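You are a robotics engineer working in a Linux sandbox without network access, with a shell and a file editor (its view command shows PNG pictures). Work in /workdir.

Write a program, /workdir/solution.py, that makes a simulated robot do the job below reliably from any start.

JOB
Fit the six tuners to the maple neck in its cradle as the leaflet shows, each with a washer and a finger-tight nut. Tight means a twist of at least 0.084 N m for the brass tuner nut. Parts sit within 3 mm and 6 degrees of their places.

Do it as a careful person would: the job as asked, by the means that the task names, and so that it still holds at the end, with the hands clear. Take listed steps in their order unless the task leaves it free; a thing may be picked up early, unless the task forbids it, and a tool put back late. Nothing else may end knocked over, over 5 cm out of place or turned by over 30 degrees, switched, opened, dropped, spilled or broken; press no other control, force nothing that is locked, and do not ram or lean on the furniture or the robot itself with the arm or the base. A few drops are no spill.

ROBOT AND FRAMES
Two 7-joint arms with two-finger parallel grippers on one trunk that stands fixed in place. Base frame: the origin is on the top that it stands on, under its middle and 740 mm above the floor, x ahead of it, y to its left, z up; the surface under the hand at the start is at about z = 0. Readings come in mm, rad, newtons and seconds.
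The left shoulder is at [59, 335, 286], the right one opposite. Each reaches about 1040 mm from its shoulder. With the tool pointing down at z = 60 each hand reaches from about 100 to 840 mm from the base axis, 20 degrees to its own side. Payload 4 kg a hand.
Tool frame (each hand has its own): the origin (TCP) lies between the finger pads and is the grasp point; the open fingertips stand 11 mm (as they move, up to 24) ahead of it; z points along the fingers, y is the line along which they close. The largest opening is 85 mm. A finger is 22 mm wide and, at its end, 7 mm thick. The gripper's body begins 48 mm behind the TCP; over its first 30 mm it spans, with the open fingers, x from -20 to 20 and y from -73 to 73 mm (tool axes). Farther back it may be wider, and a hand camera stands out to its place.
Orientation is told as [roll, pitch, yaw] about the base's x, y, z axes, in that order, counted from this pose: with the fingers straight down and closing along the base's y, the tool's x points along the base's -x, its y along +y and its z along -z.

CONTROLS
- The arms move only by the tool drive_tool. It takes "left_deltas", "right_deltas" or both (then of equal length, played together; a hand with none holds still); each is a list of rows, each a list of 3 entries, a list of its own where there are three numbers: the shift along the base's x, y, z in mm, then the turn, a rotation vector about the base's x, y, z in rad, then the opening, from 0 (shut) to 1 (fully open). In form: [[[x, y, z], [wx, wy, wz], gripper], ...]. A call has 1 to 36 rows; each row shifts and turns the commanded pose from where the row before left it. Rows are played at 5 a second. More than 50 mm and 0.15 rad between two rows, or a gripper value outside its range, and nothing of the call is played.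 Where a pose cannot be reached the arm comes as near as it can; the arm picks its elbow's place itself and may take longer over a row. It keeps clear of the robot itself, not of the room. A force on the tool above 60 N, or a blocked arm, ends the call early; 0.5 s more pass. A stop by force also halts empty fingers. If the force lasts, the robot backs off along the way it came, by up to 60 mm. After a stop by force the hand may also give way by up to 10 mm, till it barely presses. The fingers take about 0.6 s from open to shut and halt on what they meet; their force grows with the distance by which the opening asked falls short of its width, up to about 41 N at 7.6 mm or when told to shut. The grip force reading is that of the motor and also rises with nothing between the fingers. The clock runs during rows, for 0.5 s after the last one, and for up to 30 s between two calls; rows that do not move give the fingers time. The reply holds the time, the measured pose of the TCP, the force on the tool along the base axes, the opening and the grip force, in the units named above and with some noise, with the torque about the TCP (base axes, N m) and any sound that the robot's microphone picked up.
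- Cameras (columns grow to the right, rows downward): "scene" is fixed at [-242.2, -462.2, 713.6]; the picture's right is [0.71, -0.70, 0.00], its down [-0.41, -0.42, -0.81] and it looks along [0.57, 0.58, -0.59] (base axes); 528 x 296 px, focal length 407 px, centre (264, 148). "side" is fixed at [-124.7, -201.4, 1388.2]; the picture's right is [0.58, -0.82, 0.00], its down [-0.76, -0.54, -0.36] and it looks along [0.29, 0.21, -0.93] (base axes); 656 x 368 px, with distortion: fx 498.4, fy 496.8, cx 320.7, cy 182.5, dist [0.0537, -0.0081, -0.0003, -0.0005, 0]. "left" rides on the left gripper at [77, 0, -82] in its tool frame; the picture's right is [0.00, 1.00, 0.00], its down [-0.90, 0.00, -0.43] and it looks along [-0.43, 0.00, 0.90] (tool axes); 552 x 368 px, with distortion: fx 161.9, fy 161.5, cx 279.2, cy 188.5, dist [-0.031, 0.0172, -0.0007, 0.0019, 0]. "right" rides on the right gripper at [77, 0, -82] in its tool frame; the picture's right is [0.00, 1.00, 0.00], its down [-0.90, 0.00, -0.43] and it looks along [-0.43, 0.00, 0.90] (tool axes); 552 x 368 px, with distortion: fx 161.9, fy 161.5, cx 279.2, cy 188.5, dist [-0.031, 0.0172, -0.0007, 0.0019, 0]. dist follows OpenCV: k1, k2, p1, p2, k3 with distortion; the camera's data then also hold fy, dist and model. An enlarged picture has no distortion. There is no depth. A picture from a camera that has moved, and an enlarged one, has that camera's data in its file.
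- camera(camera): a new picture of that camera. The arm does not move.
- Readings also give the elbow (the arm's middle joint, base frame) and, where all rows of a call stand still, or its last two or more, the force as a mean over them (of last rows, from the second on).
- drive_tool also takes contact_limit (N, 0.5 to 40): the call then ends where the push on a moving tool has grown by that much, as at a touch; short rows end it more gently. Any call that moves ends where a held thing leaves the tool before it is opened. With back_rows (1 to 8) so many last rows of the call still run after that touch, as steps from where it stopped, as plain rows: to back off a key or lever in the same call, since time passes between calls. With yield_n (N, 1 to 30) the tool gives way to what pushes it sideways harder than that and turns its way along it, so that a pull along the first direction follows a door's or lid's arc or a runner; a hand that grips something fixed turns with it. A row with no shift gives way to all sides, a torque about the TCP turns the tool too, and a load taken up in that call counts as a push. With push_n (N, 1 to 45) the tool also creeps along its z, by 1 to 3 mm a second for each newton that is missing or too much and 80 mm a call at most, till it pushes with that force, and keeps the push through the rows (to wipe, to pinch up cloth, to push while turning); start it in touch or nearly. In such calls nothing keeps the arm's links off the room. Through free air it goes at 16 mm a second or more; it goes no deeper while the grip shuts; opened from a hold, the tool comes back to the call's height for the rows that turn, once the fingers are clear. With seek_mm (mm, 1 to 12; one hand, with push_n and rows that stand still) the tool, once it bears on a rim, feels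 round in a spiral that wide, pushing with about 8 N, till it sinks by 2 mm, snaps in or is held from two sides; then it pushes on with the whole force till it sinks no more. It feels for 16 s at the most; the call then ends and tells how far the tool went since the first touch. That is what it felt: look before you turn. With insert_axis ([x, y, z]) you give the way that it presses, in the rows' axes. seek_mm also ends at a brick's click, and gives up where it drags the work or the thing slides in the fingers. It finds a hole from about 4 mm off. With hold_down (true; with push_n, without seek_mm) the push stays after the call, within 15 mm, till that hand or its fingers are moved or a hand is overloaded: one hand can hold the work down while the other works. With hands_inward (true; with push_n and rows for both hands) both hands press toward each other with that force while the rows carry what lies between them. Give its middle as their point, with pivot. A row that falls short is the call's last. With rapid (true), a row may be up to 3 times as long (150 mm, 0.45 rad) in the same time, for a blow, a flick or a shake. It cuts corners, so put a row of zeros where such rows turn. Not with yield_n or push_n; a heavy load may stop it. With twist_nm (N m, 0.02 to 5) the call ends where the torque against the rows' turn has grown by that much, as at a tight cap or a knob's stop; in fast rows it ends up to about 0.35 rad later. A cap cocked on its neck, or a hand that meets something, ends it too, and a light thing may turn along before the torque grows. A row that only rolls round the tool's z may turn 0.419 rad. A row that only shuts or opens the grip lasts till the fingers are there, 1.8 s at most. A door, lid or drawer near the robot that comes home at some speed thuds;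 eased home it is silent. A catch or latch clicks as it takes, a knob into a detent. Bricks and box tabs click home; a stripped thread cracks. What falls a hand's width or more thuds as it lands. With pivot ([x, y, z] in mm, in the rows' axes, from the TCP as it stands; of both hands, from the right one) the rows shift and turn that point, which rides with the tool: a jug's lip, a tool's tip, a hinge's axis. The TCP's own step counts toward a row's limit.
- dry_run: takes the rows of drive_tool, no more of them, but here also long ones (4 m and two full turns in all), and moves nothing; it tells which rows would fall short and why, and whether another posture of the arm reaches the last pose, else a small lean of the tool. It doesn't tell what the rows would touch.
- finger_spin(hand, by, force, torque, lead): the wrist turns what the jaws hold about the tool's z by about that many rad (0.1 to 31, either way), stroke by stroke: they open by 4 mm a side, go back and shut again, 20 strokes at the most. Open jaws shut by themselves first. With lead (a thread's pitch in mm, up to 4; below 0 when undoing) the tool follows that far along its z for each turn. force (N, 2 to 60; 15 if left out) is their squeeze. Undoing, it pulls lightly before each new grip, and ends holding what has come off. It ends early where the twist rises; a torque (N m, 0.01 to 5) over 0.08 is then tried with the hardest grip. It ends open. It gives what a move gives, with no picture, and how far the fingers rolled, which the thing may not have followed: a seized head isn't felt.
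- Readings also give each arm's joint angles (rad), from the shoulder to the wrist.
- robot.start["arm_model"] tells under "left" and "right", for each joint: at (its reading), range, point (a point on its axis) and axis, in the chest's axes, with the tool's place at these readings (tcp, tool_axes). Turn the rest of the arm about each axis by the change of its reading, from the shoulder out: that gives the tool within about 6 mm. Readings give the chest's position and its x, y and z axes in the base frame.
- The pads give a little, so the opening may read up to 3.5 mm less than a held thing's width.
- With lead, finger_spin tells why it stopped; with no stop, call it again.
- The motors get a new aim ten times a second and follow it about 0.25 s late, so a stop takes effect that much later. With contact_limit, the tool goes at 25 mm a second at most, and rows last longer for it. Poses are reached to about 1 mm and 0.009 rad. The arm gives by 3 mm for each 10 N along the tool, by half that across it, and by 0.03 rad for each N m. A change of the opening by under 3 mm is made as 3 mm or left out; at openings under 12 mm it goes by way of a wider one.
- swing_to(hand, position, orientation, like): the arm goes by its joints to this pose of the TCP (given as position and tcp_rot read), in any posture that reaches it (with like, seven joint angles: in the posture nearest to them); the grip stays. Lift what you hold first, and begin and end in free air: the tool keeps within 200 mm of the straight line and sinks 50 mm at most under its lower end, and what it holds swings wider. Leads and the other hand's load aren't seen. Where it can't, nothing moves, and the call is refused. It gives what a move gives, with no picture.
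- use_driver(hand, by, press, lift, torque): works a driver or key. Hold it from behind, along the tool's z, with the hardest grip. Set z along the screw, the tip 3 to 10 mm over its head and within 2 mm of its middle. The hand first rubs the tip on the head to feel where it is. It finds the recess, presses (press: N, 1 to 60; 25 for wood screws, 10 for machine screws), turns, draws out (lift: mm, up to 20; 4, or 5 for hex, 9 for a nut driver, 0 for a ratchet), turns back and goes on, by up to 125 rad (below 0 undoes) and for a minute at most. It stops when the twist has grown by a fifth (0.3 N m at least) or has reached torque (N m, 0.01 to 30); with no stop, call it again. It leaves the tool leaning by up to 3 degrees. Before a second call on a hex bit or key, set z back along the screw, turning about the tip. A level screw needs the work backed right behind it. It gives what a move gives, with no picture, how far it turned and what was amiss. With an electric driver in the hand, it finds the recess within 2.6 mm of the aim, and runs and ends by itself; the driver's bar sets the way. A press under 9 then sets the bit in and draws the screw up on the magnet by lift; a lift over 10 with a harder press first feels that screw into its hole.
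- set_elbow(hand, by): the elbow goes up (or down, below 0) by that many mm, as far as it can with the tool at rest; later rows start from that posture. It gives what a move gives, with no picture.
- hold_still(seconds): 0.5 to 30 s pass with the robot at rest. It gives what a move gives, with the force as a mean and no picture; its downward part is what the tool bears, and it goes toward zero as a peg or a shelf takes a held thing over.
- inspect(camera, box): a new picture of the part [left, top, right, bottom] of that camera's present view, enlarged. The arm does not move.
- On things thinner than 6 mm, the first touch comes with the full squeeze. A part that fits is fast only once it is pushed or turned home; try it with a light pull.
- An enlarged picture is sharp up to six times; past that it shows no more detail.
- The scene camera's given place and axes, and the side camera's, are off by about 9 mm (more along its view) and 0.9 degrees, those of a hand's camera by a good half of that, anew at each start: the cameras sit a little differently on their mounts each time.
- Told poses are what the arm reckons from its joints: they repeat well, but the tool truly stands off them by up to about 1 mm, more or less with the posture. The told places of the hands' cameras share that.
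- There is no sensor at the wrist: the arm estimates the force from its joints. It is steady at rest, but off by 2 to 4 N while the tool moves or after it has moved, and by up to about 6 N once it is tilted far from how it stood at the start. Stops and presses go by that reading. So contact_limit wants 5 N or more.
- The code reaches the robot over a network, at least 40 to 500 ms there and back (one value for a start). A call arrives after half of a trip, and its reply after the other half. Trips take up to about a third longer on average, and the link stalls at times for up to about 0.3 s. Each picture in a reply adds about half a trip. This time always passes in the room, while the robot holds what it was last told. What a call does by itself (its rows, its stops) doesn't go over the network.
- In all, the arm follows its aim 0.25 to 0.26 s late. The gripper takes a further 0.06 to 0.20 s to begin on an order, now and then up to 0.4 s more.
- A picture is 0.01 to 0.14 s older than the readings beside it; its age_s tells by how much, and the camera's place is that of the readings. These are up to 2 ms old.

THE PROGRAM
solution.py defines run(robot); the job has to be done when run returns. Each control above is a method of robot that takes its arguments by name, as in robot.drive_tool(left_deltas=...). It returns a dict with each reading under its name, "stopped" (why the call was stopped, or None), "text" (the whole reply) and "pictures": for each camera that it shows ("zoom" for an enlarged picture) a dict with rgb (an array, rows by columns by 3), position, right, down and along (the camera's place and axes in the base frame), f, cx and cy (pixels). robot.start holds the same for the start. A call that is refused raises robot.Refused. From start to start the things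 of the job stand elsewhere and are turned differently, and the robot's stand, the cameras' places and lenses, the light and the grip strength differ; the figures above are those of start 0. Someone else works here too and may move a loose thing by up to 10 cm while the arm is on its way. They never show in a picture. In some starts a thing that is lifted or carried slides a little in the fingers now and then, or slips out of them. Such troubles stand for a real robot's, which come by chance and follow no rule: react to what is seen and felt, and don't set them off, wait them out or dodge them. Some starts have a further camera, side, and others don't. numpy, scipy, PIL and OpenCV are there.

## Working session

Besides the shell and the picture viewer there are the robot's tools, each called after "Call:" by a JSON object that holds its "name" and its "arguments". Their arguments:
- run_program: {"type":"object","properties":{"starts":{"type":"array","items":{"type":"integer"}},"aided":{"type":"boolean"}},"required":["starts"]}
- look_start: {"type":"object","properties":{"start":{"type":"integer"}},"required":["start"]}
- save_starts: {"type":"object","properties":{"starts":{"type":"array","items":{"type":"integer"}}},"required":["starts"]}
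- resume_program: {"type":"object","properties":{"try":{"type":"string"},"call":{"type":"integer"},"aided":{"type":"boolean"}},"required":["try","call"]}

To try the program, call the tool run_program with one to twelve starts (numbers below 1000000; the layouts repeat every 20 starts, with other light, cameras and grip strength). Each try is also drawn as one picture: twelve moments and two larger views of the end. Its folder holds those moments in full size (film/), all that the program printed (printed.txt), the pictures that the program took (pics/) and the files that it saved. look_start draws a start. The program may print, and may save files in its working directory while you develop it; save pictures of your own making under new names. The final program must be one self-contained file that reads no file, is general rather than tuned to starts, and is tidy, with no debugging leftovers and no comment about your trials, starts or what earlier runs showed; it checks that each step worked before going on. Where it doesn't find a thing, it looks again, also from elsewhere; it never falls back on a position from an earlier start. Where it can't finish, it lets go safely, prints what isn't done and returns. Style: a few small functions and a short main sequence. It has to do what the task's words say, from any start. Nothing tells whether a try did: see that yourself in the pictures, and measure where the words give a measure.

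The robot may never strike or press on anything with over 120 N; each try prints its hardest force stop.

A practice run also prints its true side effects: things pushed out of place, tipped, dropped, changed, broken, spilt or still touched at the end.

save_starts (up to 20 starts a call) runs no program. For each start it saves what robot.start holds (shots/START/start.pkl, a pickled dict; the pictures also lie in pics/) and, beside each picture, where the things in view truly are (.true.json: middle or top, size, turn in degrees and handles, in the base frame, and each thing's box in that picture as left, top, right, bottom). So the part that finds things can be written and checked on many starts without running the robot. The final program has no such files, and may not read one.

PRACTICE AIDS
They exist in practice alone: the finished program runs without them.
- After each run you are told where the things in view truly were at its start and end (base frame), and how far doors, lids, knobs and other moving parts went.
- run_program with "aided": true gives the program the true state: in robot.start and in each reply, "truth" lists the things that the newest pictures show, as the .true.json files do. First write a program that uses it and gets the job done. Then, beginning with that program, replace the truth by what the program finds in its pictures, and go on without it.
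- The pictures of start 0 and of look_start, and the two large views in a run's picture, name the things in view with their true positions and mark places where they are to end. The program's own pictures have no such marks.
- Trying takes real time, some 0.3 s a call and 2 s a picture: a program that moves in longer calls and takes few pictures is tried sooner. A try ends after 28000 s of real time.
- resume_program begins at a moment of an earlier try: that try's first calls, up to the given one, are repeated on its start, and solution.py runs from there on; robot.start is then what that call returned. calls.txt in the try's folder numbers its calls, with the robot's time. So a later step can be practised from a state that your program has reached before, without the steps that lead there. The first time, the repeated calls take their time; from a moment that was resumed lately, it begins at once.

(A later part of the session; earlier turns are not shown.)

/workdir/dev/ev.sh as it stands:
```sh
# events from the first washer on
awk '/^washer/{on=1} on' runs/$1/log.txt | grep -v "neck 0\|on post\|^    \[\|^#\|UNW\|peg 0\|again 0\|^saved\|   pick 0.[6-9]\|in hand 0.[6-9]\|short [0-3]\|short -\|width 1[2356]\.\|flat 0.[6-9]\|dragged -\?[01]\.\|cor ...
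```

Call:
{"name": "run_program", "arguments": {"starts": [0,1,4,6,8,13,10,16], "aided": true}}

```text
start 0: the program ran to its end; ended at 1412 s after 732 calls; force stops 0; side effects: none; picture: runs/049_start0/film.png
truly, at the start (base frame, mm): fretted maple neck middle [415.0, 75.0, 15.0], turned -89.0 degrees; bass side tuner middle [321.0, 302.0, 22.0], turned -135.0 degrees; tuner washer middle [296.0, 123.0, 21.0], turned -93.0 degrees; bass side tuner middle [321.0, 428.0, 22.0], turned -177.0 degrees; tuner washer middle [294.0, 83.0, 21.0], turned -93.0 degrees; bass side tuner middle [175.0, 526.0, 22.0], turned -33.0 degrees; tuner washer middle [292.0, 43.0, 21.0], turned -93.0 degrees; treble side tuner middle [291.0, 615.0, 22.0], turned -121.0 degrees; tuner washer middle [290.0, 3.0, 21.0], turned -93.0 degrees; treble side tuner middle [264.0, 557.0, 22.0], turned -76.0 degrees; tuner washer middle [288.0, -37.0, 21.0], turned -93.0 degrees; treble side tuner middle [129.0, 399.0, 22.0], turned -150.0 degrees; tuner washer middle [286.0, -77.0, 21.0], turned -93.0 degrees; brass tuner nut middle [338.0, 121.0, 23.0], turned -93.0 degrees; brass tuner nut middle [336.0, 81.0, 23.0], turned -93.0 degrees; brass tuner nut middle [334.0, 41.0, 23.0], turned -93.0 degrees
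truly, at the end (base frame, mm): fretted maple neck middle [207.0, 68.0, 40.0], turned -90.0 degrees; bass side tuner middle [247.0, 252.0, 36.0], turned -90.0 degrees; tuner washer middle [229.0, 297.0, 40.0], turned -95.0 degrees; bass side tuner middle [247.0, 293.0, 36.0], turned -91.0 degrees; tuner washer middle [185.0, 297.0, 40.0], turned -90.0 degrees; bass side tuner middle [247.0, 336.0, 36.0], turned -90.0 degrees; tuner washer middle [326.0, 205.0, 1.0], turned -61.0 degrees; treble side tuner middle [168.0, 336.0, 36.0], turned -90.0 degrees; tuner washer middle [229.0, 255.0, 40.0], turned 33.0 degrees; treble side tuner middle [168.0, 294.0, 36.0], turned -90.0 degrees; tuner washer middle [185.0, 255.0, 40.0], turned -84.0 degrees; treble side tuner middle [168.0, 252.0, 36.0], turned -90.0 degrees; tuner washer middle [276.0, 9.0, 13.0], turned 92.0 degrees; brass tuner nut middle [337.0, 121.0, 23.0], turned -93.0 degrees; brass tuner nut middle [335.0, 81.0, 23.0], turned -93.0 degrees; brass tuner nut middle [333.0, 41.0, 23.0], turned -93.0 degrees
Setback: a fallen part is out of reach.
Setback: a fallen part is out of reach.
Traceback (most recent call last): | run | run | succeeds | succeeds | fit_washers | fit_rings | succeeds | Ru
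real 847 calls 732 MB 266

start 1: the program ran to its end; ended at 1311 s after 725 calls; force stops 0; side effects: none; picture: runs/049_start1/film.png
truly, at the start (base frame, mm): fretted maple neck middle [419.0, 314.0, 15.0], turned -89.0 degrees; bass side tuner middle [328.0, 489.0, 22.0], turned 105.0 degrees; tuner washer middle [284.0, 368.0, 21.0], turned -91.0 degrees; bass side tuner middle [318.0, 752.0, 22.0], turned 155.0 degrees; tuner washer middle [284.0, 328.0, 21.0], turned -91.0 degrees; bass side tuner middle [41.0, 733.0, 22.0], turned -78.0 degrees; tuner washer middle [284.0, 288.0, 21.0], turned -91.0 degrees; treble side tuner middle [164.0, 876.0, 22.0], turned 53.0 degrees; tuner washer middle [283.0, 248.0, 21.0], turned -91.0 degrees; treble side tuner middle [109.0, 633.0, 22.0], turned 178.0 degrees; tuner washer middle [283.0, 208.0, 21.0], turned -91.0 degrees; treble side tuner middle [338.0, 844.0, 22.0], turned -168.0 degrees; tuner washer middle [283.0, 168.0, 21.0], turned -91.0 degrees; brass tuner nut middle [326.0, 367.0, 23.0], turned -91.0 degrees; brass tuner nut middle [326.0, 327.0, 23.0], turned -91.0 degrees; brass tuner nut middle [326.0, 287.0, 23.0], turned -91.0 degrees
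truly, at the end (base frame, mm): fretted maple neck middle [206.0, 318.0, 40.0], turned -90.0 degrees; bass side tuner middle [247.0, 501.0, 36.0], turned -90.0 degrees; tuner washer middle [229.0, 547.0, 40.0], turned -90.0 degrees; bass side tuner middle [246.0, 543.0, 36.0], turned -90.0 degrees; tuner washer middle [186.0, 547.0, 40.0], turned -90.0 degrees; bass side tuner middle [246.0, 585.0, 36.0], turned -90.0 degrees; tuner washer middle [185.0, 589.0, 40.0], turned -25.0 degrees; treble side tuner middle [168.0, 501.0, 36.0], turned -90.0 degrees; tuner washer middle [229.0, 504.0, 40.0], turned -95.0 degrees; treble side tuner middle [168.0, 543.0, 36.0], turned -90.0 degrees; tuner washer middle [186.0, 505.0, 40.0], turned -46.0 degrees; treble side tuner middle [168.0, 585.0, 36.0], turned -90.0 degrees; tuner washer middle [153.0, 522.0, 1.0], turned 61.0 degrees; brass tuner nut middle [326.0, 368.0, 23.0], turned -91.0 degrees; brass tuner nut middle [326.0, 328.0, 23.0], turned -91.0 degrees; brass tuner nut middle [325.0, 288.0, 23.0], turned -91.0 degrees
Setback: a fallen part is out of reach.
Setback: a fallen part is out of reach.
Traceback (most recent call last): | run | run | succeeds | succeeds | fit_washers | fit_rings | succeeds | Ru
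real 700 calls 725 MB 276

start 4: the program ran to its end; ended at 1165 s after 795 calls; force stops 0; side effects: none; picture: runs/049_start4/film.png
truly, at the start (base frame, mm): fretted maple neck middle [412.0, 358.0, 15.0], turned -90.0 degrees; bass side tuner middle [299.0, 538.0, 22.0], turned 24.0 degrees; tuner washer middle [292.0, 377.0, 21.0], turned -89.0 degrees; bass side tuner middle [362.0, 841.0, 22.0], turned 20.0 degrees; tuner washer middle [292.0, 337.0, 21.0], turned -89.0 degrees; bass side tuner middle [382.0, 762.0, 22.0], turned -104.0 degrees; tuner washer middle [293.0, 297.0, 21.0], turned -89.0 degrees; treble side tuner middle [266.0, 852.0, 22.0], turned -105.0 degrees; tuner washer middle [294.0, 257.0, 21.0], turned -89.0 degrees; treble side tuner middle [22.0, 659.0, 22.0], turned -53.0 degrees; tuner washer middle [294.0, 217.0, 21.0], turned -89.0 degrees; treble side tuner middle [24.0, 750.0, 22.0], turned -20.0 degrees; tuner washer middle [295.0, 177.0, 21.0], turned -89.0 degrees; brass tuner nut middle [334.0, 378.0, 23.0], turned -89.0 degrees; brass tuner nut middle [334.0, 338.0, 23.0], turned -89.0 degrees; brass tuner nut middle [335.0, 298.0, 23.0], turned -89.0 degrees
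truly, at the end (base frame, mm): fretted maple neck middle [207.0, 368.0, 40.0], turned -90.0 degrees; bass side tuner middle [247.0, 551.0, 36.0], turned -91.0 degrees; tuner washer middle [230.0, 597.0, 40.0], turned -89.0 degrees; bass side tuner middle [247.0, 636.0, 36.0], turned -90.0 degrees; tuner washer middle [186.0, 597.0, 40.0], turned -93.0 degrees; bass side tuner middle [247.0, 594.0, 36.0], turned -90.0 degrees; tuner washer middle [186.0, 640.0, 40.0], turned -11.0 degrees; treble side tuner middle [168.0, 636.0, 36.0], turned -90.0 degrees; tuner washer middle [230.0, 555.0, 40.0], turned -84.0 degrees; treble side tuner middle [168.0, 552.0, 36.0], turned -90.0 degrees; tuner washer middle [186.0, 555.0, 40.0], turned -91.0 degrees; treble side tuner middle [168.0, 594.0, 36.0], turned -90.0 degrees; tuner washer middle [230.0, 639.0, 40.0], turned 90.0 degrees; brass tuner nut middle [229.0, 639.0, 51.0], turned -90.0 degrees; brass tuner nut middle [185.0, 639.0, 51.0], turned -89.0 degrees; brass tuner nut middle [229.0, 597.0, 51.0], turned -31.0 degrees
Setback: a washer is not where it was.
Setback: a washer is not where it was.
All six tuners are fitted.
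real 705 calls 795 MB 271

start 6: the program ran to its end; ended at 1990 s after 677 calls; force stops 0; side effects: none; picture: runs/049_start6/film.png
truly, at the start (base frame, mm): fretted maple neck middle [465.0, 113.0, 15.0], turned -89.0 degrees; bass side tuner middle [368.0, 307.0, 22.0], turned 76.0 degrees; tuner washer middle [336.0, 174.0, 21.0], turned -88.0 degrees; bass side tuner middle [460.0, 502.0, 22.0], turned -123.0 degrees; tuner washer middle [338.0, 134.0, 21.0], turned -88.0 degrees; bass side tuner middle [555.0, 465.0, 22.0], turned -18.0 degrees; tuner washer middle [339.0, 94.0, 21.0], turned -88.0 degrees; treble side tuner middle [30.0, 481.0, 22.0], turned -47.0 degrees; tuner washer middle [341.0, 54.0, 21.0], turned -88.0 degrees; treble side tuner middle [304.0, 502.0, 22.0], turned 91.0 degrees; tuner washer middle [342.0, 14.0, 21.0], turned -88.0 degrees; treble side tuner middle [122.0, 437.0, 22.0], turned -33.0 degrees; tuner washer middle [344.0, -26.0, 21.0], turned -88.0 degrees; brass tuner nut middle [378.0, 176.0, 23.0], turned -88.0 degrees; brass tuner nut middle [380.0, 136.0, 23.0], turned -88.0 degrees; brass tuner nut middle [381.0, 96.0, 23.0], turned -88.0 degrees
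truly, at the end (base frame, mm): fretted maple neck middle [257.0, 118.0, 40.0], turned -90.0 degrees; bass side tuner middle [296.0, 301.0, 36.0], turned -91.0 degrees; tuner washer middle [278.0, 347.0, 40.0], turned 61.0 degrees; bass side tuner middle [296.0, 343.0, 36.0], turned -90.0 degrees; tuner washer middle [235.0, 347.0, 40.0], turned 139.0 degrees; bass side tuner middle [296.0, 385.0, 36.0], turned -90.0 degrees; tuner washer middle [228.0, 353.0, 46.0], turned -148.0 degrees; treble side tuner middle [217.0, 301.0, 36.0], turned -90.0 degrees; tuner washer middle [279.0, 305.0, 40.0], turned 47.0 degrees; treble side tuner middle [217.0, 343.0, 36.0], turned -90.0 degrees; tuner washer middle [235.0, 304.0, 40.0], turned 58.0 degrees; treble side tuner middle [217.0, 385.0, 36.0], turned -90.0 degrees; tuner washer middle [371.0, 262.0, 7.0], turned -159.0 degrees; brass tuner nut middle [378.0, 177.0, 23.0], turned -88.0 degrees; brass tuner nut middle [380.0, 137.0, 23.0], turned -88.0 degrees; brass tuner nut middle [381.0, 97.0, 23.0], turned -88.0 degrees
Setback: a part is lost.
Setback: a washer cannot be brought onto its post.
Not done: the washers, the nuts, tightening the nuts
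real 1036 calls 677 MB 229

start 8: the program ran to its end; ended at 1491 s after 731 calls; force stops 0; side effects: none; picture: runs/049_start8/film.png
truly, at the start (base frame, mm): fretted maple neck middle [424.0, 68.0, 15.0], turned -90.0 degrees; bass side tuner middle [460.0, 490.0, 22.0], turned 12.0 degrees; tuner washer middle [305.0, 126.0, 21.0], turned -92.0 degrees; bass side tuner middle [188.0, 550.0, 22.0], turned 75.0 degrees; tuner washer middle [304.0, 86.0, 21.0], turned -92.0 degrees; bass side tuner middle [273.0, 521.0, 22.0], turned 19.0 degrees; tuner washer middle [303.0, 46.0, 21.0], turned -92.0 degrees; treble side tuner middle [326.0, 271.0, 22.0], turned -42.0 degrees; tuner washer middle [301.0, 6.0, 21.0], turned -92.0 degrees; treble side tuner middle [104.0, 197.0, 22.0], turned -146.0 degrees; tuner washer middle [300.0, -34.0, 21.0], turned -92.0 degrees; treble side tuner middle [229.0, 439.0, 22.0], turned -47.0 degrees; tuner washer middle [299.0, -74.0, 21.0], turned -92.0 degrees; brass tuner nut middle [347.0, 125.0, 23.0], turned -92.0 degrees; brass tuner nut middle [346.0, 85.0, 23.0], turned -92.0 degrees; brass tuner nut middle [345.0, 45.0, 23.0], turned -92.0 degrees
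truly, at the end (base frame, mm): fretted maple neck middle [206.0, 68.0, 40.0], turned -90.0 degrees; bass side tuner middle [246.0, 335.0, 36.0], turned -90.0 degrees; tuner washer middle [229.0, 298.0, 40.0], turned -90.0 degrees; bass side tuner middle [246.0, 294.0, 36.0], turned -90.0 degrees; tuner washer middle [185.0, 297.0, 40.0], turned -90.0 degrees; bass side tuner middle [246.0, 252.0, 36.0], turned -90.0 degrees; tuner washer middle [324.0, 204.0, 1.0], turned -61.0 degrees; treble side tuner middle [167.0, 252.0, 36.0], turned -90.0 degrees; tuner washer middle [229.0, 256.0, 40.0], turned 33.0 degrees; treble side tuner middle [167.0, 335.0, 36.0], turned -90.0 degrees; tuner washer middle [185.0, 255.0, 40.0], turned -90.0 degrees; treble side tuner middle [167.0, 293.0, 36.0], turned -90.0 degrees; tuner washer middle [276.0, -4.0, 1.0], turned -2.0 degrees; brass tuner nut middle [347.0, 125.0, 23.0], turned -92.0 degrees; brass tuner nut middle [345.0, 85.0, 23.0], turned -92.0 degrees; brass tuner nut middle [344.0, 45.0, 23.0], turned -92.0 degrees
Setback: a fallen part is out of reach.
Setback: a fallen part is out of reach.
Traceback (most recent call last): | run | run | succeeds | succeeds | fit_washers | fit_rings | succeeds | Ru
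real 785 calls 731 MB 254

start 13: the program ran to its end; ended at 2537 s after 1225 calls; force stops 0; side effects: none; picture: runs/049_start13/film.png
truly, at the start (base frame, mm): fretted maple neck middle [370.0, 331.0, 15.0], turned -91.0 degrees; bass side tuner middle [441.0, 753.0, 22.0], turned 49.0 degrees; tuner washer middle [243.0, 400.0, 21.0], turned -89.0 degrees; bass side tuner middle [116.0, 914.0, 22.0], turned 64.0 degrees; tuner washer middle [244.0, 360.0, 21.0], turned -89.0 degrees; bass side tuner middle [278.0, 908.0, 22.0], turned 157.0 degrees; tuner washer middle [245.0, 320.0, 21.0], turned -89.0 degrees; treble side tuner middle [4.0, 731.0, 22.0], turned 143.0 degrees; tuner washer middle [246.0, 280.0, 21.0], turned -89.0 degrees; treble side tuner middle [270.0, 630.0, 22.0], turned -72.0 degrees; tuner washer middle [247.0, 240.0, 21.0], turned -89.0 degrees; treble side tuner middle [256.0, 696.0, 22.0], turned 172.0 degrees; tuner washer middle [248.0, 200.0, 21.0], turned -89.0 degrees; brass tuner nut middle [285.0, 401.0, 23.0], turned -89.0 degrees; brass tuner nut middle [286.0, 361.0, 23.0], turned -89.0 degrees; brass tuner nut middle [287.0, 321.0, 23.0], turned -89.0 degrees
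truly, at the end (base frame, mm): fretted maple neck middle [157.0, 368.0, 40.0], turned -90.0 degrees; bass side tuner middle [197.0, 593.0, 36.0], turned -90.0 degrees; tuner washer middle [180.0, 597.0, 40.0], turned -93.0 degrees; bass side tuner middle [196.0, 551.0, 36.0], turned -90.0 degrees; tuner washer middle [136.0, 597.0, 40.0], turned -90.0 degrees; bass side tuner middle [196.0, 635.0, 36.0], turned -91.0 degrees; tuner washer middle [135.0, 640.0, 40.0], turned -23.0 degrees; treble side tuner middle [117.0, 551.0, 36.0], turned -90.0 degrees; tuner washer middle [179.0, 555.0, 40.0], turned -93.0 degrees; treble side tuner middle [118.0, 636.0, 36.0], turned -90.0 degrees; tuner washer middle [135.0, 555.0, 40.0], turned -91.0 degrees; treble side tuner middle [118.0, 593.0, 36.0], turned -90.0 degrees; tuner washer middle [100.0, 577.0, 7.0], turned -160.0 degrees; brass tuner nut middle [288.0, 410.0, 23.0], turned -89.0 degrees; brass tuner nut middle [289.0, 371.0, 23.0], turned -91.0 degrees; brass tuner nut middle [289.0, 330.0, 23.0], turned -89.0 degrees
Setback: a part is lost.
Setback: a washer cannot be brought onto its post.
Not done: the washers, the nuts, tightening the nuts
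real 1425 calls 1225 MB 410

start 10: the program ran to its end; ended at 2321 s after 912 calls; force stops 0; side effects: none; picture: runs/049_start10/film.png
truly, at the start (base frame, mm): fretted maple neck middle [370.0, 343.0, 15.0], turned -88.0 degrees; bass side tuner middle [281.0, 560.0, 22.0], turned 178.0 degrees; tuner washer middle [240.0, 473.0, 21.0], turned -91.0 degrees; bass side tuner middle [53.0, 893.0, 22.0], turned -139.0 degrees; tuner washer middle [240.0, 433.0, 21.0], turned -91.0 degrees; bass side tuner middle [9.0, 503.0, 22.0], turned 147.0 degrees; tuner washer middle [239.0, 393.0, 21.0], turned -91.0 degrees; treble side tuner middle [199.0, 763.0, 22.0], turned -113.0 degrees; tuner washer middle [239.0, 353.0, 21.0], turned -91.0 degrees; treble side tuner middle [26.0, 801.0, 22.0], turned 68.0 degrees; tuner washer middle [238.0, 313.0, 21.0], turned -91.0 degrees; treble side tuner middle [282.0, 873.0, 22.0], turned 11.0 degrees; tuner washer middle [238.0, 273.0, 21.0], turned -91.0 degrees; brass tuner nut middle [282.0, 472.0, 23.0], turned -91.0 degrees; brass tuner nut middle [282.0, 432.0, 23.0], turned -91.0 degrees; brass tuner nut middle [281.0, 392.0, 23.0], turned -91.0 degrees
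truly, at the end (base frame, mm): fretted maple neck middle [158.0, 368.0, 40.0], turned -90.0 degrees; bass side tuner middle [197.0, 551.0, 36.0], turned -90.0 degrees; tuner washer middle [179.0, 597.0, 40.0], turned -89.0 degrees; bass side tuner middle [196.0, 635.0, 36.0], turned -90.0 degrees; tuner washer middle [136.0, 597.0, 40.0], turned -91.0 degrees; bass side tuner middle [196.0, 594.0, 36.0], turned -90.0 degrees; tuner washer middle [135.0, 639.0, 40.0], turned 80.0 degrees; treble side tuner middle [118.0, 593.0, 36.0], turned -90.0 degrees; tuner washer middle [180.0, 555.0, 40.0], turned -92.0 degrees; treble side tuner middle [118.0, 635.0, 36.0], turned -91.0 degrees; tuner washer middle [136.0, 555.0, 40.0], turned -89.0 degrees; treble side tuner middle [118.0, 551.0, 36.0], turned -90.0 degrees; tuner washer middle [174.0, 504.0, 55.0], turned -96.0 degrees; brass tuner nut middle [282.0, 471.0, 23.0], turned -91.0 degrees; brass tuner nut middle [281.0, 431.0, 23.0], turned -91.0 degrees; brass tuner nut middle [281.0, 391.0, 23.0], turned -91.0 degrees
Setback: a part is lost.
Setback: a washer cannot be brought onto its post.
Not done: the washers, the nuts, tightening the nuts
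real 1161 calls 912 MB 270

start 16: the program ran to its end; ended at 1397 s after 844 calls; force stops 0; side effects: none; picture: runs/049_start16/film.png
truly, at the start (base frame, mm): fretted maple neck middle [369.0, 312.0, 15.0], turned -90.0 degrees; bass side tuner middle [-19.0, 678.0, 22.0], turned 162.0 degrees; tuner washer middle [252.0, 460.0, 21.0], turned -92.0 degrees; bass side tuner middle [8.0, 598.0, 22.0], turned 57.0 degrees; tuner washer middle [250.0, 420.0, 21.0], turned -92.0 degrees; bass side tuner middle [207.0, 819.0, 22.0], turned -26.0 degrees; tuner washer middle [248.0, 380.0, 21.0], turned -92.0 degrees; treble side tuner middle [272.0, 555.0, 22.0], turned -42.0 degrees; tuner washer middle [247.0, 340.0, 21.0], turned -92.0 degrees; treble side tuner middle [131.0, 773.0, 22.0], turned 60.0 degrees; tuner washer middle [245.0, 300.0, 21.0], turned -92.0 degrees; treble side tuner middle [129.0, 917.0, 22.0], turned 148.0 degrees; tuner washer middle [243.0, 260.0, 21.0], turned -92.0 degrees; brass tuner nut middle [294.0, 458.0, 23.0], turned -92.0 degrees; brass tuner nut middle [292.0, 418.0, 23.0], turned -92.0 degrees; brass tuner nut middle [290.0, 378.0, 23.0], turned -92.0 degrees
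truly, at the end (base frame, mm): fretted maple neck middle [158.0, 368.0, 40.0], turned -90.0 degrees; bass side tuner middle [197.0, 594.0, 36.0], turned -90.0 degrees; tuner washer middle [179.0, 598.0, 40.0], turned -88.0 degrees; bass side tuner middle [197.0, 552.0, 36.0], turned -90.0 degrees; tuner washer middle [135.0, 597.0, 40.0], turned -89.0 degrees; bass side tuner middle [196.0, 636.0, 36.0], turned -90.0 degrees; tuner washer middle [189.0, 489.0, 9.0], turned 33.0 degrees; treble side tuner middle [118.0, 593.0, 36.0], turned -89.0 degrees; tuner washer middle [179.0, 556.0, 40.0], turned -93.0 degrees; treble side tuner middle [118.0, 636.0, 36.0], turned -90.0 degrees; tuner washer middle [135.0, 555.0, 40.0], turned -85.0 degrees; treble side tuner middle [118.0, 552.0, 36.0], turned -90.0 degrees; tuner washer middle [135.0, 639.0, 40.0], turned -111.0 degrees; brass tuner nut middle [294.0, 458.0, 23.0], turned -93.0 degrees; brass tuner nut middle [292.0, 418.0, 23.0], turned -93.0 degrees; brass tuner nut middle [290.0, 378.0, 23.0], turned -93.0 degrees
Setback: a fallen part is out of reach.
Setback: a fallen part is out of reach.
Traceback (most recent call last): | run | run | succeeds | succeeds | fit_washers | fit_rings | succeeds | Ru
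real 983 calls 844 MB 315
```

```bash
cd /workdir; for s in 0 1 8 16; do echo "== $s"; sh dev/ev.sh 049_start$s 2600; done
```

```text
== 0
washer r[180 -0.]#290|dropped on purpose at [ 74 -285 92].| spares 5 bare 6|washer r[180 -0.]#337|washer l[180 12]#359|washer r[180 -0.]#378|dropped on purpose at [ 48 -132 92].| spares 2 bare 4|washer r[180 -0.]#414|washer l[180 -12]#437| spares 0 bare 2| hunt 0.91 [259 159 2.35 0.09 0. 0. ] 0.82 [259 159 3.3 -0.7 0. 0. ]|stray [ 53 -137] [259 159 3.3 ] 0 [([259, 158, 1.0], 0)]| table 0.89 [-123 730 0. -44 0. 0. ]|washer r[-180 -0.]#474| width 0.0 [ 0.45 -0.03 -1.45]|the fingers missed a washer.| spares 0 bare 2| hunt 0.90 [259 155 5.24 0.28 0. 0. ] 0.82 [258 155 2.48 -0.65 0. 0. ]|stray [ 53 -140] [258 155 2.48] 0 [([259, 157, 1.0], 0)]| hook left [-165 14 -14] 7 7 [282 179 0.88]|a washer lay where it could not be gripped.| spares 0 bare 2| hunt 0.90 [281 178 4.08 -0.37 0. 0. ] 0.82 [280 178 2.42 -1.57 0. 0. ]|stray [ 74 -117] [280 178 2.42] 0 [([280, 180, 1.0], 0)]| hook left [-30 14 -25] 7 7 [320 202 0.82]|a washer lay where it could not be gripped.| spares 0 bare 2| hunt 0.91 [319 200 3.63 -0.31 0. 0. ] 0.86 [319 201 2.38 1.63 0. 0. ]|stray [113 -95] [319 201 2.38] 0 [([319, 202, 1.0], 0)]| hook left [90 14 25] 2 2 [327 205 0.78]|a washer lay where it could not be gripped.| spares 0 bare 2| hunt 0.89 [327 204 3.69 0.08 0. 0. ] 0.85 [326 204 1.97 0.74 0. 0. ]|stray [120 -91] [326 204 1.97] 0 [([326, 205, 1.0], 0)]|a fallen part is out of reach.| spares 0 bare 2| hunt 0.92 [327 204 0.32 0.25 0. 0. ] 0.84 [327 204 2.97 1.64 0. 0. ]|stray [121 -92] [327 204 2.97] 0 [([326, 205, 1.0], 0)]|a fallen part is out of reach.| spares 0 bare 2| hunt 0.91 [327 204 1.98 -0.21 0. 0. ] 0.87 [326 204 2.51 0.97 0. 0. ]|stray [121 -91] [326 204 2.51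] 0 [([326, 205, 1.0], 0)]|a fallen part is out of reach.| spares 0 bare 2| hunt 0.90 [326 204 2.1 -0.24 0. 0. ] 0.87 [326 204 2.87 1.37 0. 0. ]|stray [120 -91] [326 204 2.87] 0 [([326, 205, 1.0], 0)]|a fallen part is out of reach.| spares 0 bare 2| hunt 0.92 [327 204 1.06 0.44 0. 0. ] 0.85 [326 204 2.71 1.13 0. 0. ]|stray [120 -92] [326 204 2.71] 0 [([326, 205, 1.0], 0)]|a fallen part is out of reach.|Traceback (most recent call last): | run | run | succeeds | succeeds | fit_washers | fit_rings | suc|
== 1
washer l[180 -4.]#198|dropped on purpose at [-21 -39 74].| spares 5 bare 6|washer l[180 -4.]#233|washer l[180 -4.]#249|washer l[180 -4.]#265|dropped on purpose at [ 69 -136 92].| spares 2 bare 4|washer l[180 -4.]#293|washer l[180 -4.]#308| spares 0 bare 2| hunt 0.88 [278 435 3.81 0.06 0. 0. ] 0.80 [278 435 2.43 0.06 0. 0. ]|stray [ 73 -109] [278 435 2.43] 0 [([279, 436, 1.0], 0)]| table 0.91 [-122 980 0. -44 0. 0. ]| hook left [-105 14 25] 17 17 [-112 969 0. ]| hook left [-105 14 25] 11 11 [-112 968 0. ]| hook left [-105 14 25] 2 2 [-122 980 0. ]| corner 0.74 inside 7.1 aside 0.7 [-1.59 0.28 0. -0.46 0. 0. ]| corner 0.76 inside 6.0 aside 0.3 [-1.9 0.53 0. -0.68 0. 0. ]|washer l[180 -0.]#476| width 14 [-0.01 0.23 -1.26]| spares 0 bare 1| hunt 0.83 [152 521 0.92 0.18 0. 0. ] 0.72 [152 520 2.91 0.77 0. 0. ]|stray [-53 -25] [152 520 2.91] 0 [([153, 522, 1.0], 180)]|a fallen part is out of reach.| spares 0 bare 1| hunt 0.63 [151 521 2.54 -0.24 0. 0. ] 0.73 [152 520 2.49 -1.5 0. 0. ]|stray [-53 -25] [152 520 2.49] 0 [([153, 522, 1.0], 180)]|a fallen part is out of reach.| spares 0 bare 1| hunt 0.65 [152 520 2.55 -0.2 0. 0. ] 0.74 [152 520 2.35 -1.12 0. 0. ]|stray [-53 -25] [152 520 2.35] 0 [([153, 522, 1.0], 180)]|a fallen part is out of reach.| spares 0 bare 1| hunt 0.66 [152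 520 2.46 -0.19 0. 0. ] 0.74 [152 520 3.14 -0.74 0. 0. ]|stray [-53 -25] [152 520 3.14] 0 [([153, 522, 1.0], 180)]|a fallen part is out of reach.| spares 0 bare 1| hunt 0.64 [151 521 2.92 -0.06 0. 0. ] 0.72 [152 521 2.18 -0.87 0. 0. ]|stray [-54 -25] [152 521 2.18] 0 [([153, 522, 1.0], 180)]|a fallen part is out of reach.| spares 0 bare 1| hunt 0.71 [152 521 1.45 0.02 0. 0. ] 0.74 [152 521 2.55 -1.07 0. 0. ]|stray [-53 -25] [152 521 2.55] 0 [([153, 522, 1.0], 180)]|a fallen part is out of reach.| spares 0 bare 1| hunt 0.69 [151 522 2.4 0.18 0. 0. ] 0.72 [152 521 1.98 -1.58 0. 0. ]|stray [-53 -24] [152 521 1.98] 0 [([153, 522, 1.0], 180)]|a fallen part is out of reach.| spares 0 bare 1| hunt 0.69 [151 521 1.4 -0.03 0. 0. ] 0.73 [152 521 2.71 -0.64 0. 0. ]|stray [-53 -25] [152 521 2.71] 0 [([153, 522, 1.0], 180)]|a fallen part is out of reach.| spares 0 bare 1| hunt 0.68 [151 521 2.14 -0.07 0. 0. ] 0.73 [152 521 2.94 -1.37 0. 0. ]|stray [-53 -25] [152 521 2.94] 0 [([153, 522, 1.0], 180)]|a fallen part is out of reach.| spares 0 bare 1| hunt 0.65 [151 522 3.03 0.03 0. 0. ] 0.71 [152 521 3.19 -0.41 0. 0. ]|stray [-53 -24] [152 521 3.19] 0 [([153, 522, 1.0], 180)]|a fallen part is out of reach.|Traceback (most recent call last): | run | run | succeeds | succeeds | fit_washers | fit_rings | suc
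== 8
washer r[180 -0.]#288|dropped on purpose at [ 93 -343 92].| spares 5 bare 6|washer r[180 -0.]#332|washer l[180 12]#353|washer r[180 -0.]#381|dropped on purpose at [ 68 -160 92].| spares 2 bare 4|washer r[180 -0.]#417|washer l[180 -12]#441| spares 0 bare 2| hunt 0.90 [267 148 3.79 -0.12 0. 0. ] 0.84 [267 148 2.88 -2.72 0. 0. ]|stray [ 62 -146] [267 148 2.88] 0 [([267, 148, 1.0], 0)]| table 0.89 [-124 730 0. -45 0. 0. ]| hook left [120 14 25] 7 7 [283 184 1.28]|a washer lay where it could not be gripped.| spares 0 bare 2| hunt 0.91 [283 184 3.32 0.12 0. 0. ] 0.82 [282 184 1.67 -1.77 0. 0. ]|stray [ 77 -110] [282 184 1.67] 0 [([282, 185, 1.0], 0)]| hook left [90 14 25] 7 7 [318 204 0.07]|a washer lay where it could not be gripped.| spares 0 bare 2| hunt 0.90 [317 204 4.2 0.28 0. 0. ] 0.84 [317 204 2.25 -1.76 0. 0. ]|stray [112 -89] [317 204 2.25] 0 [([317, 204, 1.0], 0)]| hook left [60 14 25] 3 3 [325 203 0.65]|a washer lay where it could not be gripped.| spares 0 bare 2| hunt 0.92 [324 204 4.37 0.03 0. 0. ] 0.85 [324 203 3.03 -0.03 0. 0. ]|stray [119 -90] [324 203 3.03] 0 [([324, 204, 1.0], 0)]|a fallen part is out of reach.| spares 0 bare 2| hunt 0.92 [325 203 1.9 0.25 0. 0. ] 0.85 [324 203 2.7 -0.01 0. 0. ]|stray [118 -90] [324 203 2.7 ] 0 [([324, 204, 1.0], 0)]|a fallen part is out of reach.| spares 0 bare 2| hunt 0.93 [325 203 2.27 -0.04 0. 0. ] 0.85 [324 204 2.05 -0.72 0. 0. ]|stray [118 -90] [324 204 2.05] 0 [([324, 204, 1.0], 0)]|a fallen part is out of reach.| spares 0 bare 2| hunt 0.93 [325 203 2.52 -0.03 0. 0. ] 0.86 [324 203 1.91 -0.12 0. 0. ]|stray [118 -90] [324 203 1.91] 0 [([324, 204, 1.0], 0)]|a fallen part is out of reach.| spares 0 bare 2| hunt 0.92 [325 203 1.04 -0. 0. 0. ] 0.85 [324 204 2.98 -1.13 0. 0. ]|stray [118 -90] [324 204 2.98] 0 [([324, 204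, 1.0], 0)]|a fallen part is out of reach.| spares 0 bare 2| hunt 0.92 [325 203 2.44 -0.21 0. 0. ] 0.86 [324 203 2.86 0.11 0. 0. ]|stray [118 -90] [324 203 2.86] 0 [([324, 204, 1.0], 0)]|a fallen part is out of reach.|Traceback (most recent call last): | run | run | succeeds | succeeds | fit_washers | fit_rings | suc|
== 16
washer l[180 -12]#293|dropped on purpose at [ 12 -70 92].| spares 5 bare 6|washer l[180 -12]#327|washer l[180 -12]#342|washer l[180 -12]#358|dropped on purpose at [ 97 -215 92].| spares 2 bare 4|washer l[180 -8.]#386|washer l[180 -4.]#402| spares 0 bare 2| hunt 0.92 [282 516 2.58 0.41 0. 0. ] 0.87 [282 516 3.43 -0.41 0. 0. ]|stray [126 -78] [282 516 3.43] 0 [([281, 517, 1.0], 0)]| table 0.83 [-171 1032 0. -45 0. 0. ]| hook left [150 14 -25] 14 14 [-161 1020 0. ]| hook left [150 14 -25] 2 2 [-171 1032 0. ]| corner 0.66 inside 9.5 aside 1.2 [ 0.34 -0.73 0. -0.31 0. 0. ]| corner 0.70 inside 5.5 aside -0.3 [ 0.24 -0.66 0. -0.5 0. 0. ]|washer l[180 -12]#550| pick 0.47 [ 0.1 -0.49 0. -0.23]| spares 0 bare 1| hunt 0.80 [188 489 4.14 -0.01 0. 0. ] 0.74 [189 488 11 -2.01 0. 0. ]|stray [ 33 -107] [189 488 11] 0 [([189, 489, 9.0], 0)]|a fallen part is out of reach.| spares 0 bare 1| hunt 0.91 [189 487 15 -0.07 0. 0. ] 0.80 [188 487 10 0.31 0. 0. ]|stray [ 33 -107] [188 487 10] 0 [([189, 489, 9.0], 0)]|a fallen part is out of reach.| spares 0 bare 1| hunt 0.89 [188 487 8.27 59 19 6.07] 0.81 [189 488 10 -0.37 0. 0. ]|stray [ 33 -107] [189 488 10] 0 [([189, 489, 9.0], 0)]|a fallen part is out of reach.| spares 0 bare 1| hunt 0.90 [188 487 8.13 0.1 0. 0. ] 0.79 [189 487 11 0.59 0. 0. ]|stray [ 33 -107] [189 487 11] 0 [([189, 489, 9.0], 0)]|a fallen part is out of reach.| spares 0 bare 1| hunt 0.88 [188 487 8.06 0.15 0. 0. ] 0.80 [189 488 11 -0.69 0. 0. ]|stray [ 33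 -107] [189 488 11 ] 0 [([189, 489, 9.0], 0)]|a fallen part is out of reach.| spares 0 bare 1| hunt 0.88 [188 487 8.33 -0.09 0. 0. ] 0.81 [ 189 488 10 -138 4.81 -0.36]|stray [ 33 -107] [189 488 10] 5 [([189, 489, 9.0], 0)]|a fallen part is out of reach.| spares 0 bare 1| hunt 0.91 [190 487 15 0.43 0. 0. ] 0.82 [189 488 10 -0.41 0. 0. ]|stray [ 33 -107] [189 488 10] 0 [([189, 489, 9.0], 0)]|a fallen part is out of reach.|Traceback (most recent call last): | run | run | succeeds | succeeds | fit_washers | fit_rings | suc|
```

```bash
cd /workdir; for s in 4 6 10 13; do echo "== $s"; sh dev/ev.sh 049_start$s 3600; done
```

```text
== 4
washer l[180 -0.]#182|dropped on purpose at [ 34 -82 92].| spares 5 bare 6|washer l[180 -0.]#218|washer l[180 -0.]#233|washer l[180 -4.]#249|dropped on purpose at [ 87 -298 92].| spares 2 bare 4|washer l[180 -4.]#277|washer l[180 -4.]#292| spares 0 bare 2| hunt 0.73 [296 285 6.84 -76 49 -11] 0.66 [296 288 20 -77 50 -13]|stray [ 89 -306] [296 288 20] 52 [([296, 290, 18], 51)]|washer l[-169 24 ]#324| width 14 [ 0.1 -0.29 -0.5 ]| spares 0 bare 1| hunt 0.85 [259 513 12 -0.28 0. 0. ] 0.79 [259 514 2.59 0.04 0. 0. ]|stray [ 51 -81] [259 514 2.59] 0 [([259, 516, 1.0], 180)]| table 0.78 [-120 1031 0. -44 0. 0. ]| flat 0.01 [ 7.93 -8.68 1.6 ]|a washer is not where it was.| spares 0 bare 1| hunt 0.87 [324 554 3.52 0.02 0. 0. ] 0.80 [324 554 2.63 -0.46 0. 0. ]|stray [116 -41] [324 554 2.63] 0 [([324, 554, 1.0], 180)]| flat 0.00 [11 -1.08 1.6 ]|a washer is not where it was.| spares 0 bare 1| hunt 0.90 [323 696 1.05 0.19 0. 0. ] 0.81 [323 695 2.88 0.68 0. 0. ]|stray [115 101] [323 695 2.88] 0 []| hook left [135 14 -25] 3 3 [-110 1020 0. ]| hook left [-90 14 25] 2 2 [-120 1031 0. ]| corner 0.78 inside 7.5 aside -0.0 [-2.39 -0.97 0. -0.51 0. 0. ]| corner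 0.79 inside 5.4 aside 0.3 [-2.67 -1.05 0. -0.48 0. 0. ]|washer l[180 -6.]#566| spares 6 bare 6|nut l[180 -0.]#587|nut l[180 -0.]#603|dropped on purpose at [ 112 -273 92].| spares 4 bare 5| hunt 0.78 [ 320 320 10 -174 9.04 18] 0.75 [319 321 18 6.51 0. 0. ]|stray [ 112 -273] [319 321 18 ] 0 []|nut l[165 -8.]#643| spares 4 bare 4|nut l[180 -0.]#665|nut l[180 -0.]#680|dropped on purpose at [ 36 -36 92].| spares 2 bare 3| hunt 0.56 [207 623 51 -3.22 0. 0. ]| hunt 0.76 [270 487 8.07 25 0. 0. ] 0.75 [269 486 7.12 22 0. 0. ]|stray [ 62 -109] [269 486 7.12] 0 [([270, 486, 3.0], 0)]|nut l[-180 -0.]#733| spares 2 bare 2|nut l[180 -0.]#755|nut l[180 -0.]#777|All six tuners are fitted.|
== 6
washer l[180 12]#207|dropped on purpose at [ 42 -95 92].| spares 5 bare 6|washer l[180 12]#241|washer l[180 4.]#257|washer l[180 12]#273|dropped on purpose at [ 80 -214 92].| spares 2 bare 4|washer l[180 12]#301|washer l[180 4.]#316| spares 0 bare 2|a part is lost.|a washer cannot be brought onto its post.|Not done: the washers, the nuts, tightening the nuts|
== 10
washer l[180 -12]#305|dropped on purpose at [ 6. -75 92].| spares 5 bare 6|washer l[180 -12]#346|washer l[180 -12]#361| pick 0.59 [-0.6 0.1 0. 1.35]|washer l[180 -12]#377| pick 0.59 [ 0.21 0.3 0. -0.76]|dropped on purpose at [ 88 -202 92].| spares 2 bare 4|washer l[180 -8.]#405| pick 0.56 [-0.9 -0.31 0. 0.33]|washer l[180 -4.]#421| spares 0 bare 2| hunt 0.83 [244 377 17 -0.4 0. 0. ] 0.78 [244 376 14 1.36 0. 0. ]|stray [ 88 -219] [244 376 14] 0 [([243, 376, 13], 180)]| hook left [-15 14 -14] 5 8 [259 367 11 ]| hook right [-75 14 14] 8 8 [258 328 11 ]| hook right [-90 14 14] 8 8 [259 295 11 ]| hook left [-105 14 -14] 8 8 [258 260 11 ]| hook right [165 14 14] 7 7 [230 256 11 ]| hook left [75 14 14] 2 2 [221 246 11 ]| corner 0.65 inside 6.0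 aside 0.5 [-0.5 0.81 0. 0.02 0. 0. ]|washer l[180 -24]#621| pick 0.56 [-0.97 -0.08 0. -0.83]| spares 0 bare 1| hunt 0.65 [173 504 51 0.49 0. 0. ]| hunt 0.55 [171 499 44 -76 16 3.04]|a part is lost.|a washer cannot be brought onto its post.|Not done: the washers, the nuts, tightening the nuts|
== 13
washer l[180 -4.]#317|dropped on purpose at [ 16 -60 92].| spares 5 bare 6|washer l[180 -8.]#351|washer l[180 -12]#372|washer l[180 -12]#387|dropped on purpose at [ 92 -244 92].| spares 2 bare 4|washer l[180 -12]#417|washer l[180 -12]#432| spares 0 bare 2| hunt 0.85 [245 332 11 -62 4.58 -3.43] 0.81 [245 333 15 -72 -0.5 3.48]|stray [ 89 -262] [245 333 15 ] 4 [([245, 334, 13], 180)]| hook right [180 14 -14] 2 8 [243 337 11 ]|a fallen part is out of reach.| spares 0 bare 2| hunt 0.91 [245 337 15 -0.14 0. 0. ] 0.82 [245 336 14 0.02 0. 0. ]|stray [ 89 -259] [245 336 14 ] 0 [([246, 336, 13], 180)]| hook right [-165 14 -14] 2 8 [244 338 11 ]| hook left [30 14 14] 4 8 [259 341 11 ]| hook left [120 14 14] 8 8 [263 380 11 ]| hook right [-75 14 14] 8 8 [263 345 11 ]| hook right [-75 14 14] 8 8 [263 309 11 ]| hook left [-105 14 -14] 8 8 [267 269 11 ]| hook left [-105 14 -14] 8 8 [267 238 11 ]| hook right [-60 14 14] 8 8 [267 202 11 ]| hook right [120 14 14] 8 8 [243 185 11 ]| hook right [180 14 14] 2 2 [230 175 11 ]| dragged 2.2 [-0.09 0.77] [-0.1, -0.3, 0.6]| flat 0.44 [ -6.61 -10 1.6 ]| corner 0.78 inside -5.3 aside -2.3 [ 0.66 -0.38 0. 0.03 0. 0. ]| dragged -2.6 [-0.85 -0.45] [-0.2, -3.8, -0.3]| flat 0.43 [-5.32 -9.73 1.6 ]| corner 0.38 inside -8.6 aside -3.5 [ 3.97 0.48 0. -0.08 0. 0. ]| dragged -2.9 [-0.83 -0.62] [-0.2, -4.0, -0.3]| flat 0.46 [ -6.99 -12 1.6 ]| corner 0.35 inside -9.4 aside -3.8 [ 4.79 0.85 0. -0.17 0. 0. ]| dragged -2.2 [-0.03 -0.56] [-1.2, -2.8, 1.0]| flat 0.09 [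 -5.24 -10 1.6 ]|a washer is not where it was.| spares 0 bare 2| hunt 0.90 [225 168 3.21 -0.14 0. 0. ] 0.82 [224 168 2.45 -1.62 0. 0. ]|stray [ 68 -427] [224 168 2.45] 0 [([225, 167, 1.0], 0)]| table 0.76 [-172 1031 0. -45 0. 0. ]| flat 0.06 [-10 6.05 1.6 ]|a washer is not where it was.| spares 0 bare 2| hunt 0.89 [-101 955 3.77 -0.19 0. 0. ] 0.83 [-101 954 2.33 -2.21 0. 0. ]|stray [-259 358] [-101 954 2.33] 0 [([-101, 954, 1.0], 0)]| hook left [150 14 -25] 16 16 [-163 1018 0. ]| hook left [150 14 -25] 2 2 [-172 1031 0. ]| corner 0.78 inside 9.6 aside 0.6 [-0. 0.64 0. -0.17 0. 0. ]| corner 0.78 inside 6.6 aside 0.7 [-0.01 0.62 0. -0.17 0. 0. ]|washer l[180 -12]#1060| width 14 [-1.08 0.17 -1.1 ]| in hand 0.42 [-1.17 -0.55 0.12 0.01 0.34 -0.01]| short 9.3| in hand 0.46 [ 0.58 0.09 0.1 0.04 0.38 -0.01]| short 9.4| in hand 0.45 [-0.15 -0.01 0.15 0.06 0.52 -0.01]| spares 0 bare 1|a part is lost.|a washer cannot be brought onto its post.|Not done: the washers, the nuts, tightening the nuts|
```

```bash
cd /workdir/dev; cat off.py | head -40; cat t51.py | head -60; ls ../runs/049_start0/*.pkl | head -30
```

```text
from core import *
import re
class R: start=pickle.load(open('/workdir/shots/0/start.pkl','rb')); Refused=Exception
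Arm.rehearse=lambda self,ways: True
Bench.use=lambda self,arm: arm
def bench_of(f):
    st=pickle.load(open(f,'rb')); b=Bench(R); b.nest,b.neck,b.rack,b.leaflet,b.seated=st['nest'],st['neck'],st['rack'],st['leaflet'],st['seated']
    for a in b.arms: a.aim=a.unpolar(330,a.outward*65*DEG,230)
    return b,st
def truths(run,kind):
    return [(np.array(eval(re.search(r'\[.*?\]',l).group())),int(l.split(']')[1].split()[0])) for l in open(f'/workdir/runs/{run}/log.txt') if l.startswith('TRUTH '+kind)]
RUNS=[f.split('/')[3] for f in sorted(glob.glob('/workdir/runs/034_start*/state_dropped.pkl'))]
from off import *
import core
def load(s):
    run=f'048_start{s}'; f=sorted(glob.glob(f'/workdir/runs/{run}/state_lost*.pkl'),key=lambda f:int(f.split('lost')[1][:-4]))[-1]
    b,st=bench_of(f); b.table=None; return run,b,st
def known(b,kind): return [r[:3,3] for r in ([] if kind is NUTS else pegs(b,NUTS))]+[place(b.neck,(*h,kind.seat)) for h in HOLES]
def fmt(x,b): return '%.2f(%d)%s'%(x.score,lean(x.pose)/DEG,x.pose[:3,3].round(1))
run,b,st=load(13); vs=[v for v in views(run) if v.n in(570,573,576)]
print('13 close',[fmt(x,b) for x in spot_rings(b,WASHERS,known(b,WASHERS),vs,np.array([254,198,6.]),20)])
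for v in vs: print([fmt(x,b) for x in spot_rings(b,WASHERS,known(b,WASHERS),[v],np.array([254,198,6.]),20)])
run,b,st=load(4); pt=np.array([251,555,27.])
for v in [v for v in views(run) if v.n>695 and v.shows(v.pixels(pose(),pt[None]))[0]][:14]:
    t=time.time(); print(v.n,v.tool[2,3].round(),[fmt(x,b) for x in spot_rings(b,NUTS,known(b,NUTS)+[r[:3,3] for r in pegs(b,NUTS)],[v],pt+(20,10,0),95)],'%.1f'%(time.time()-t))
../runs/049_start0/calls.pkl
../runs/049_start0/state_fit_neck.pkl
../runs/049_start0/state_fit_tuners.pkl
../runs/049_start0/state_get_ready.pkl
../runs/049_start0/state_lost457.pkl
../runs/049_start0/state_lost502.pkl
../runs/049_start0/state_lost537.pkl
../runs/049_start0/state_lost572.pkl
../runs/049_start0/state_lost607.pkl
../runs/049_start0/state_lost633.pkl
../runs/049_start0/state_lost659.pkl
../runs/049_start0/state_lost685.pkl
../runs/049_start0/state_lost711.pkl
../runs/049_start0/views.pkl
```

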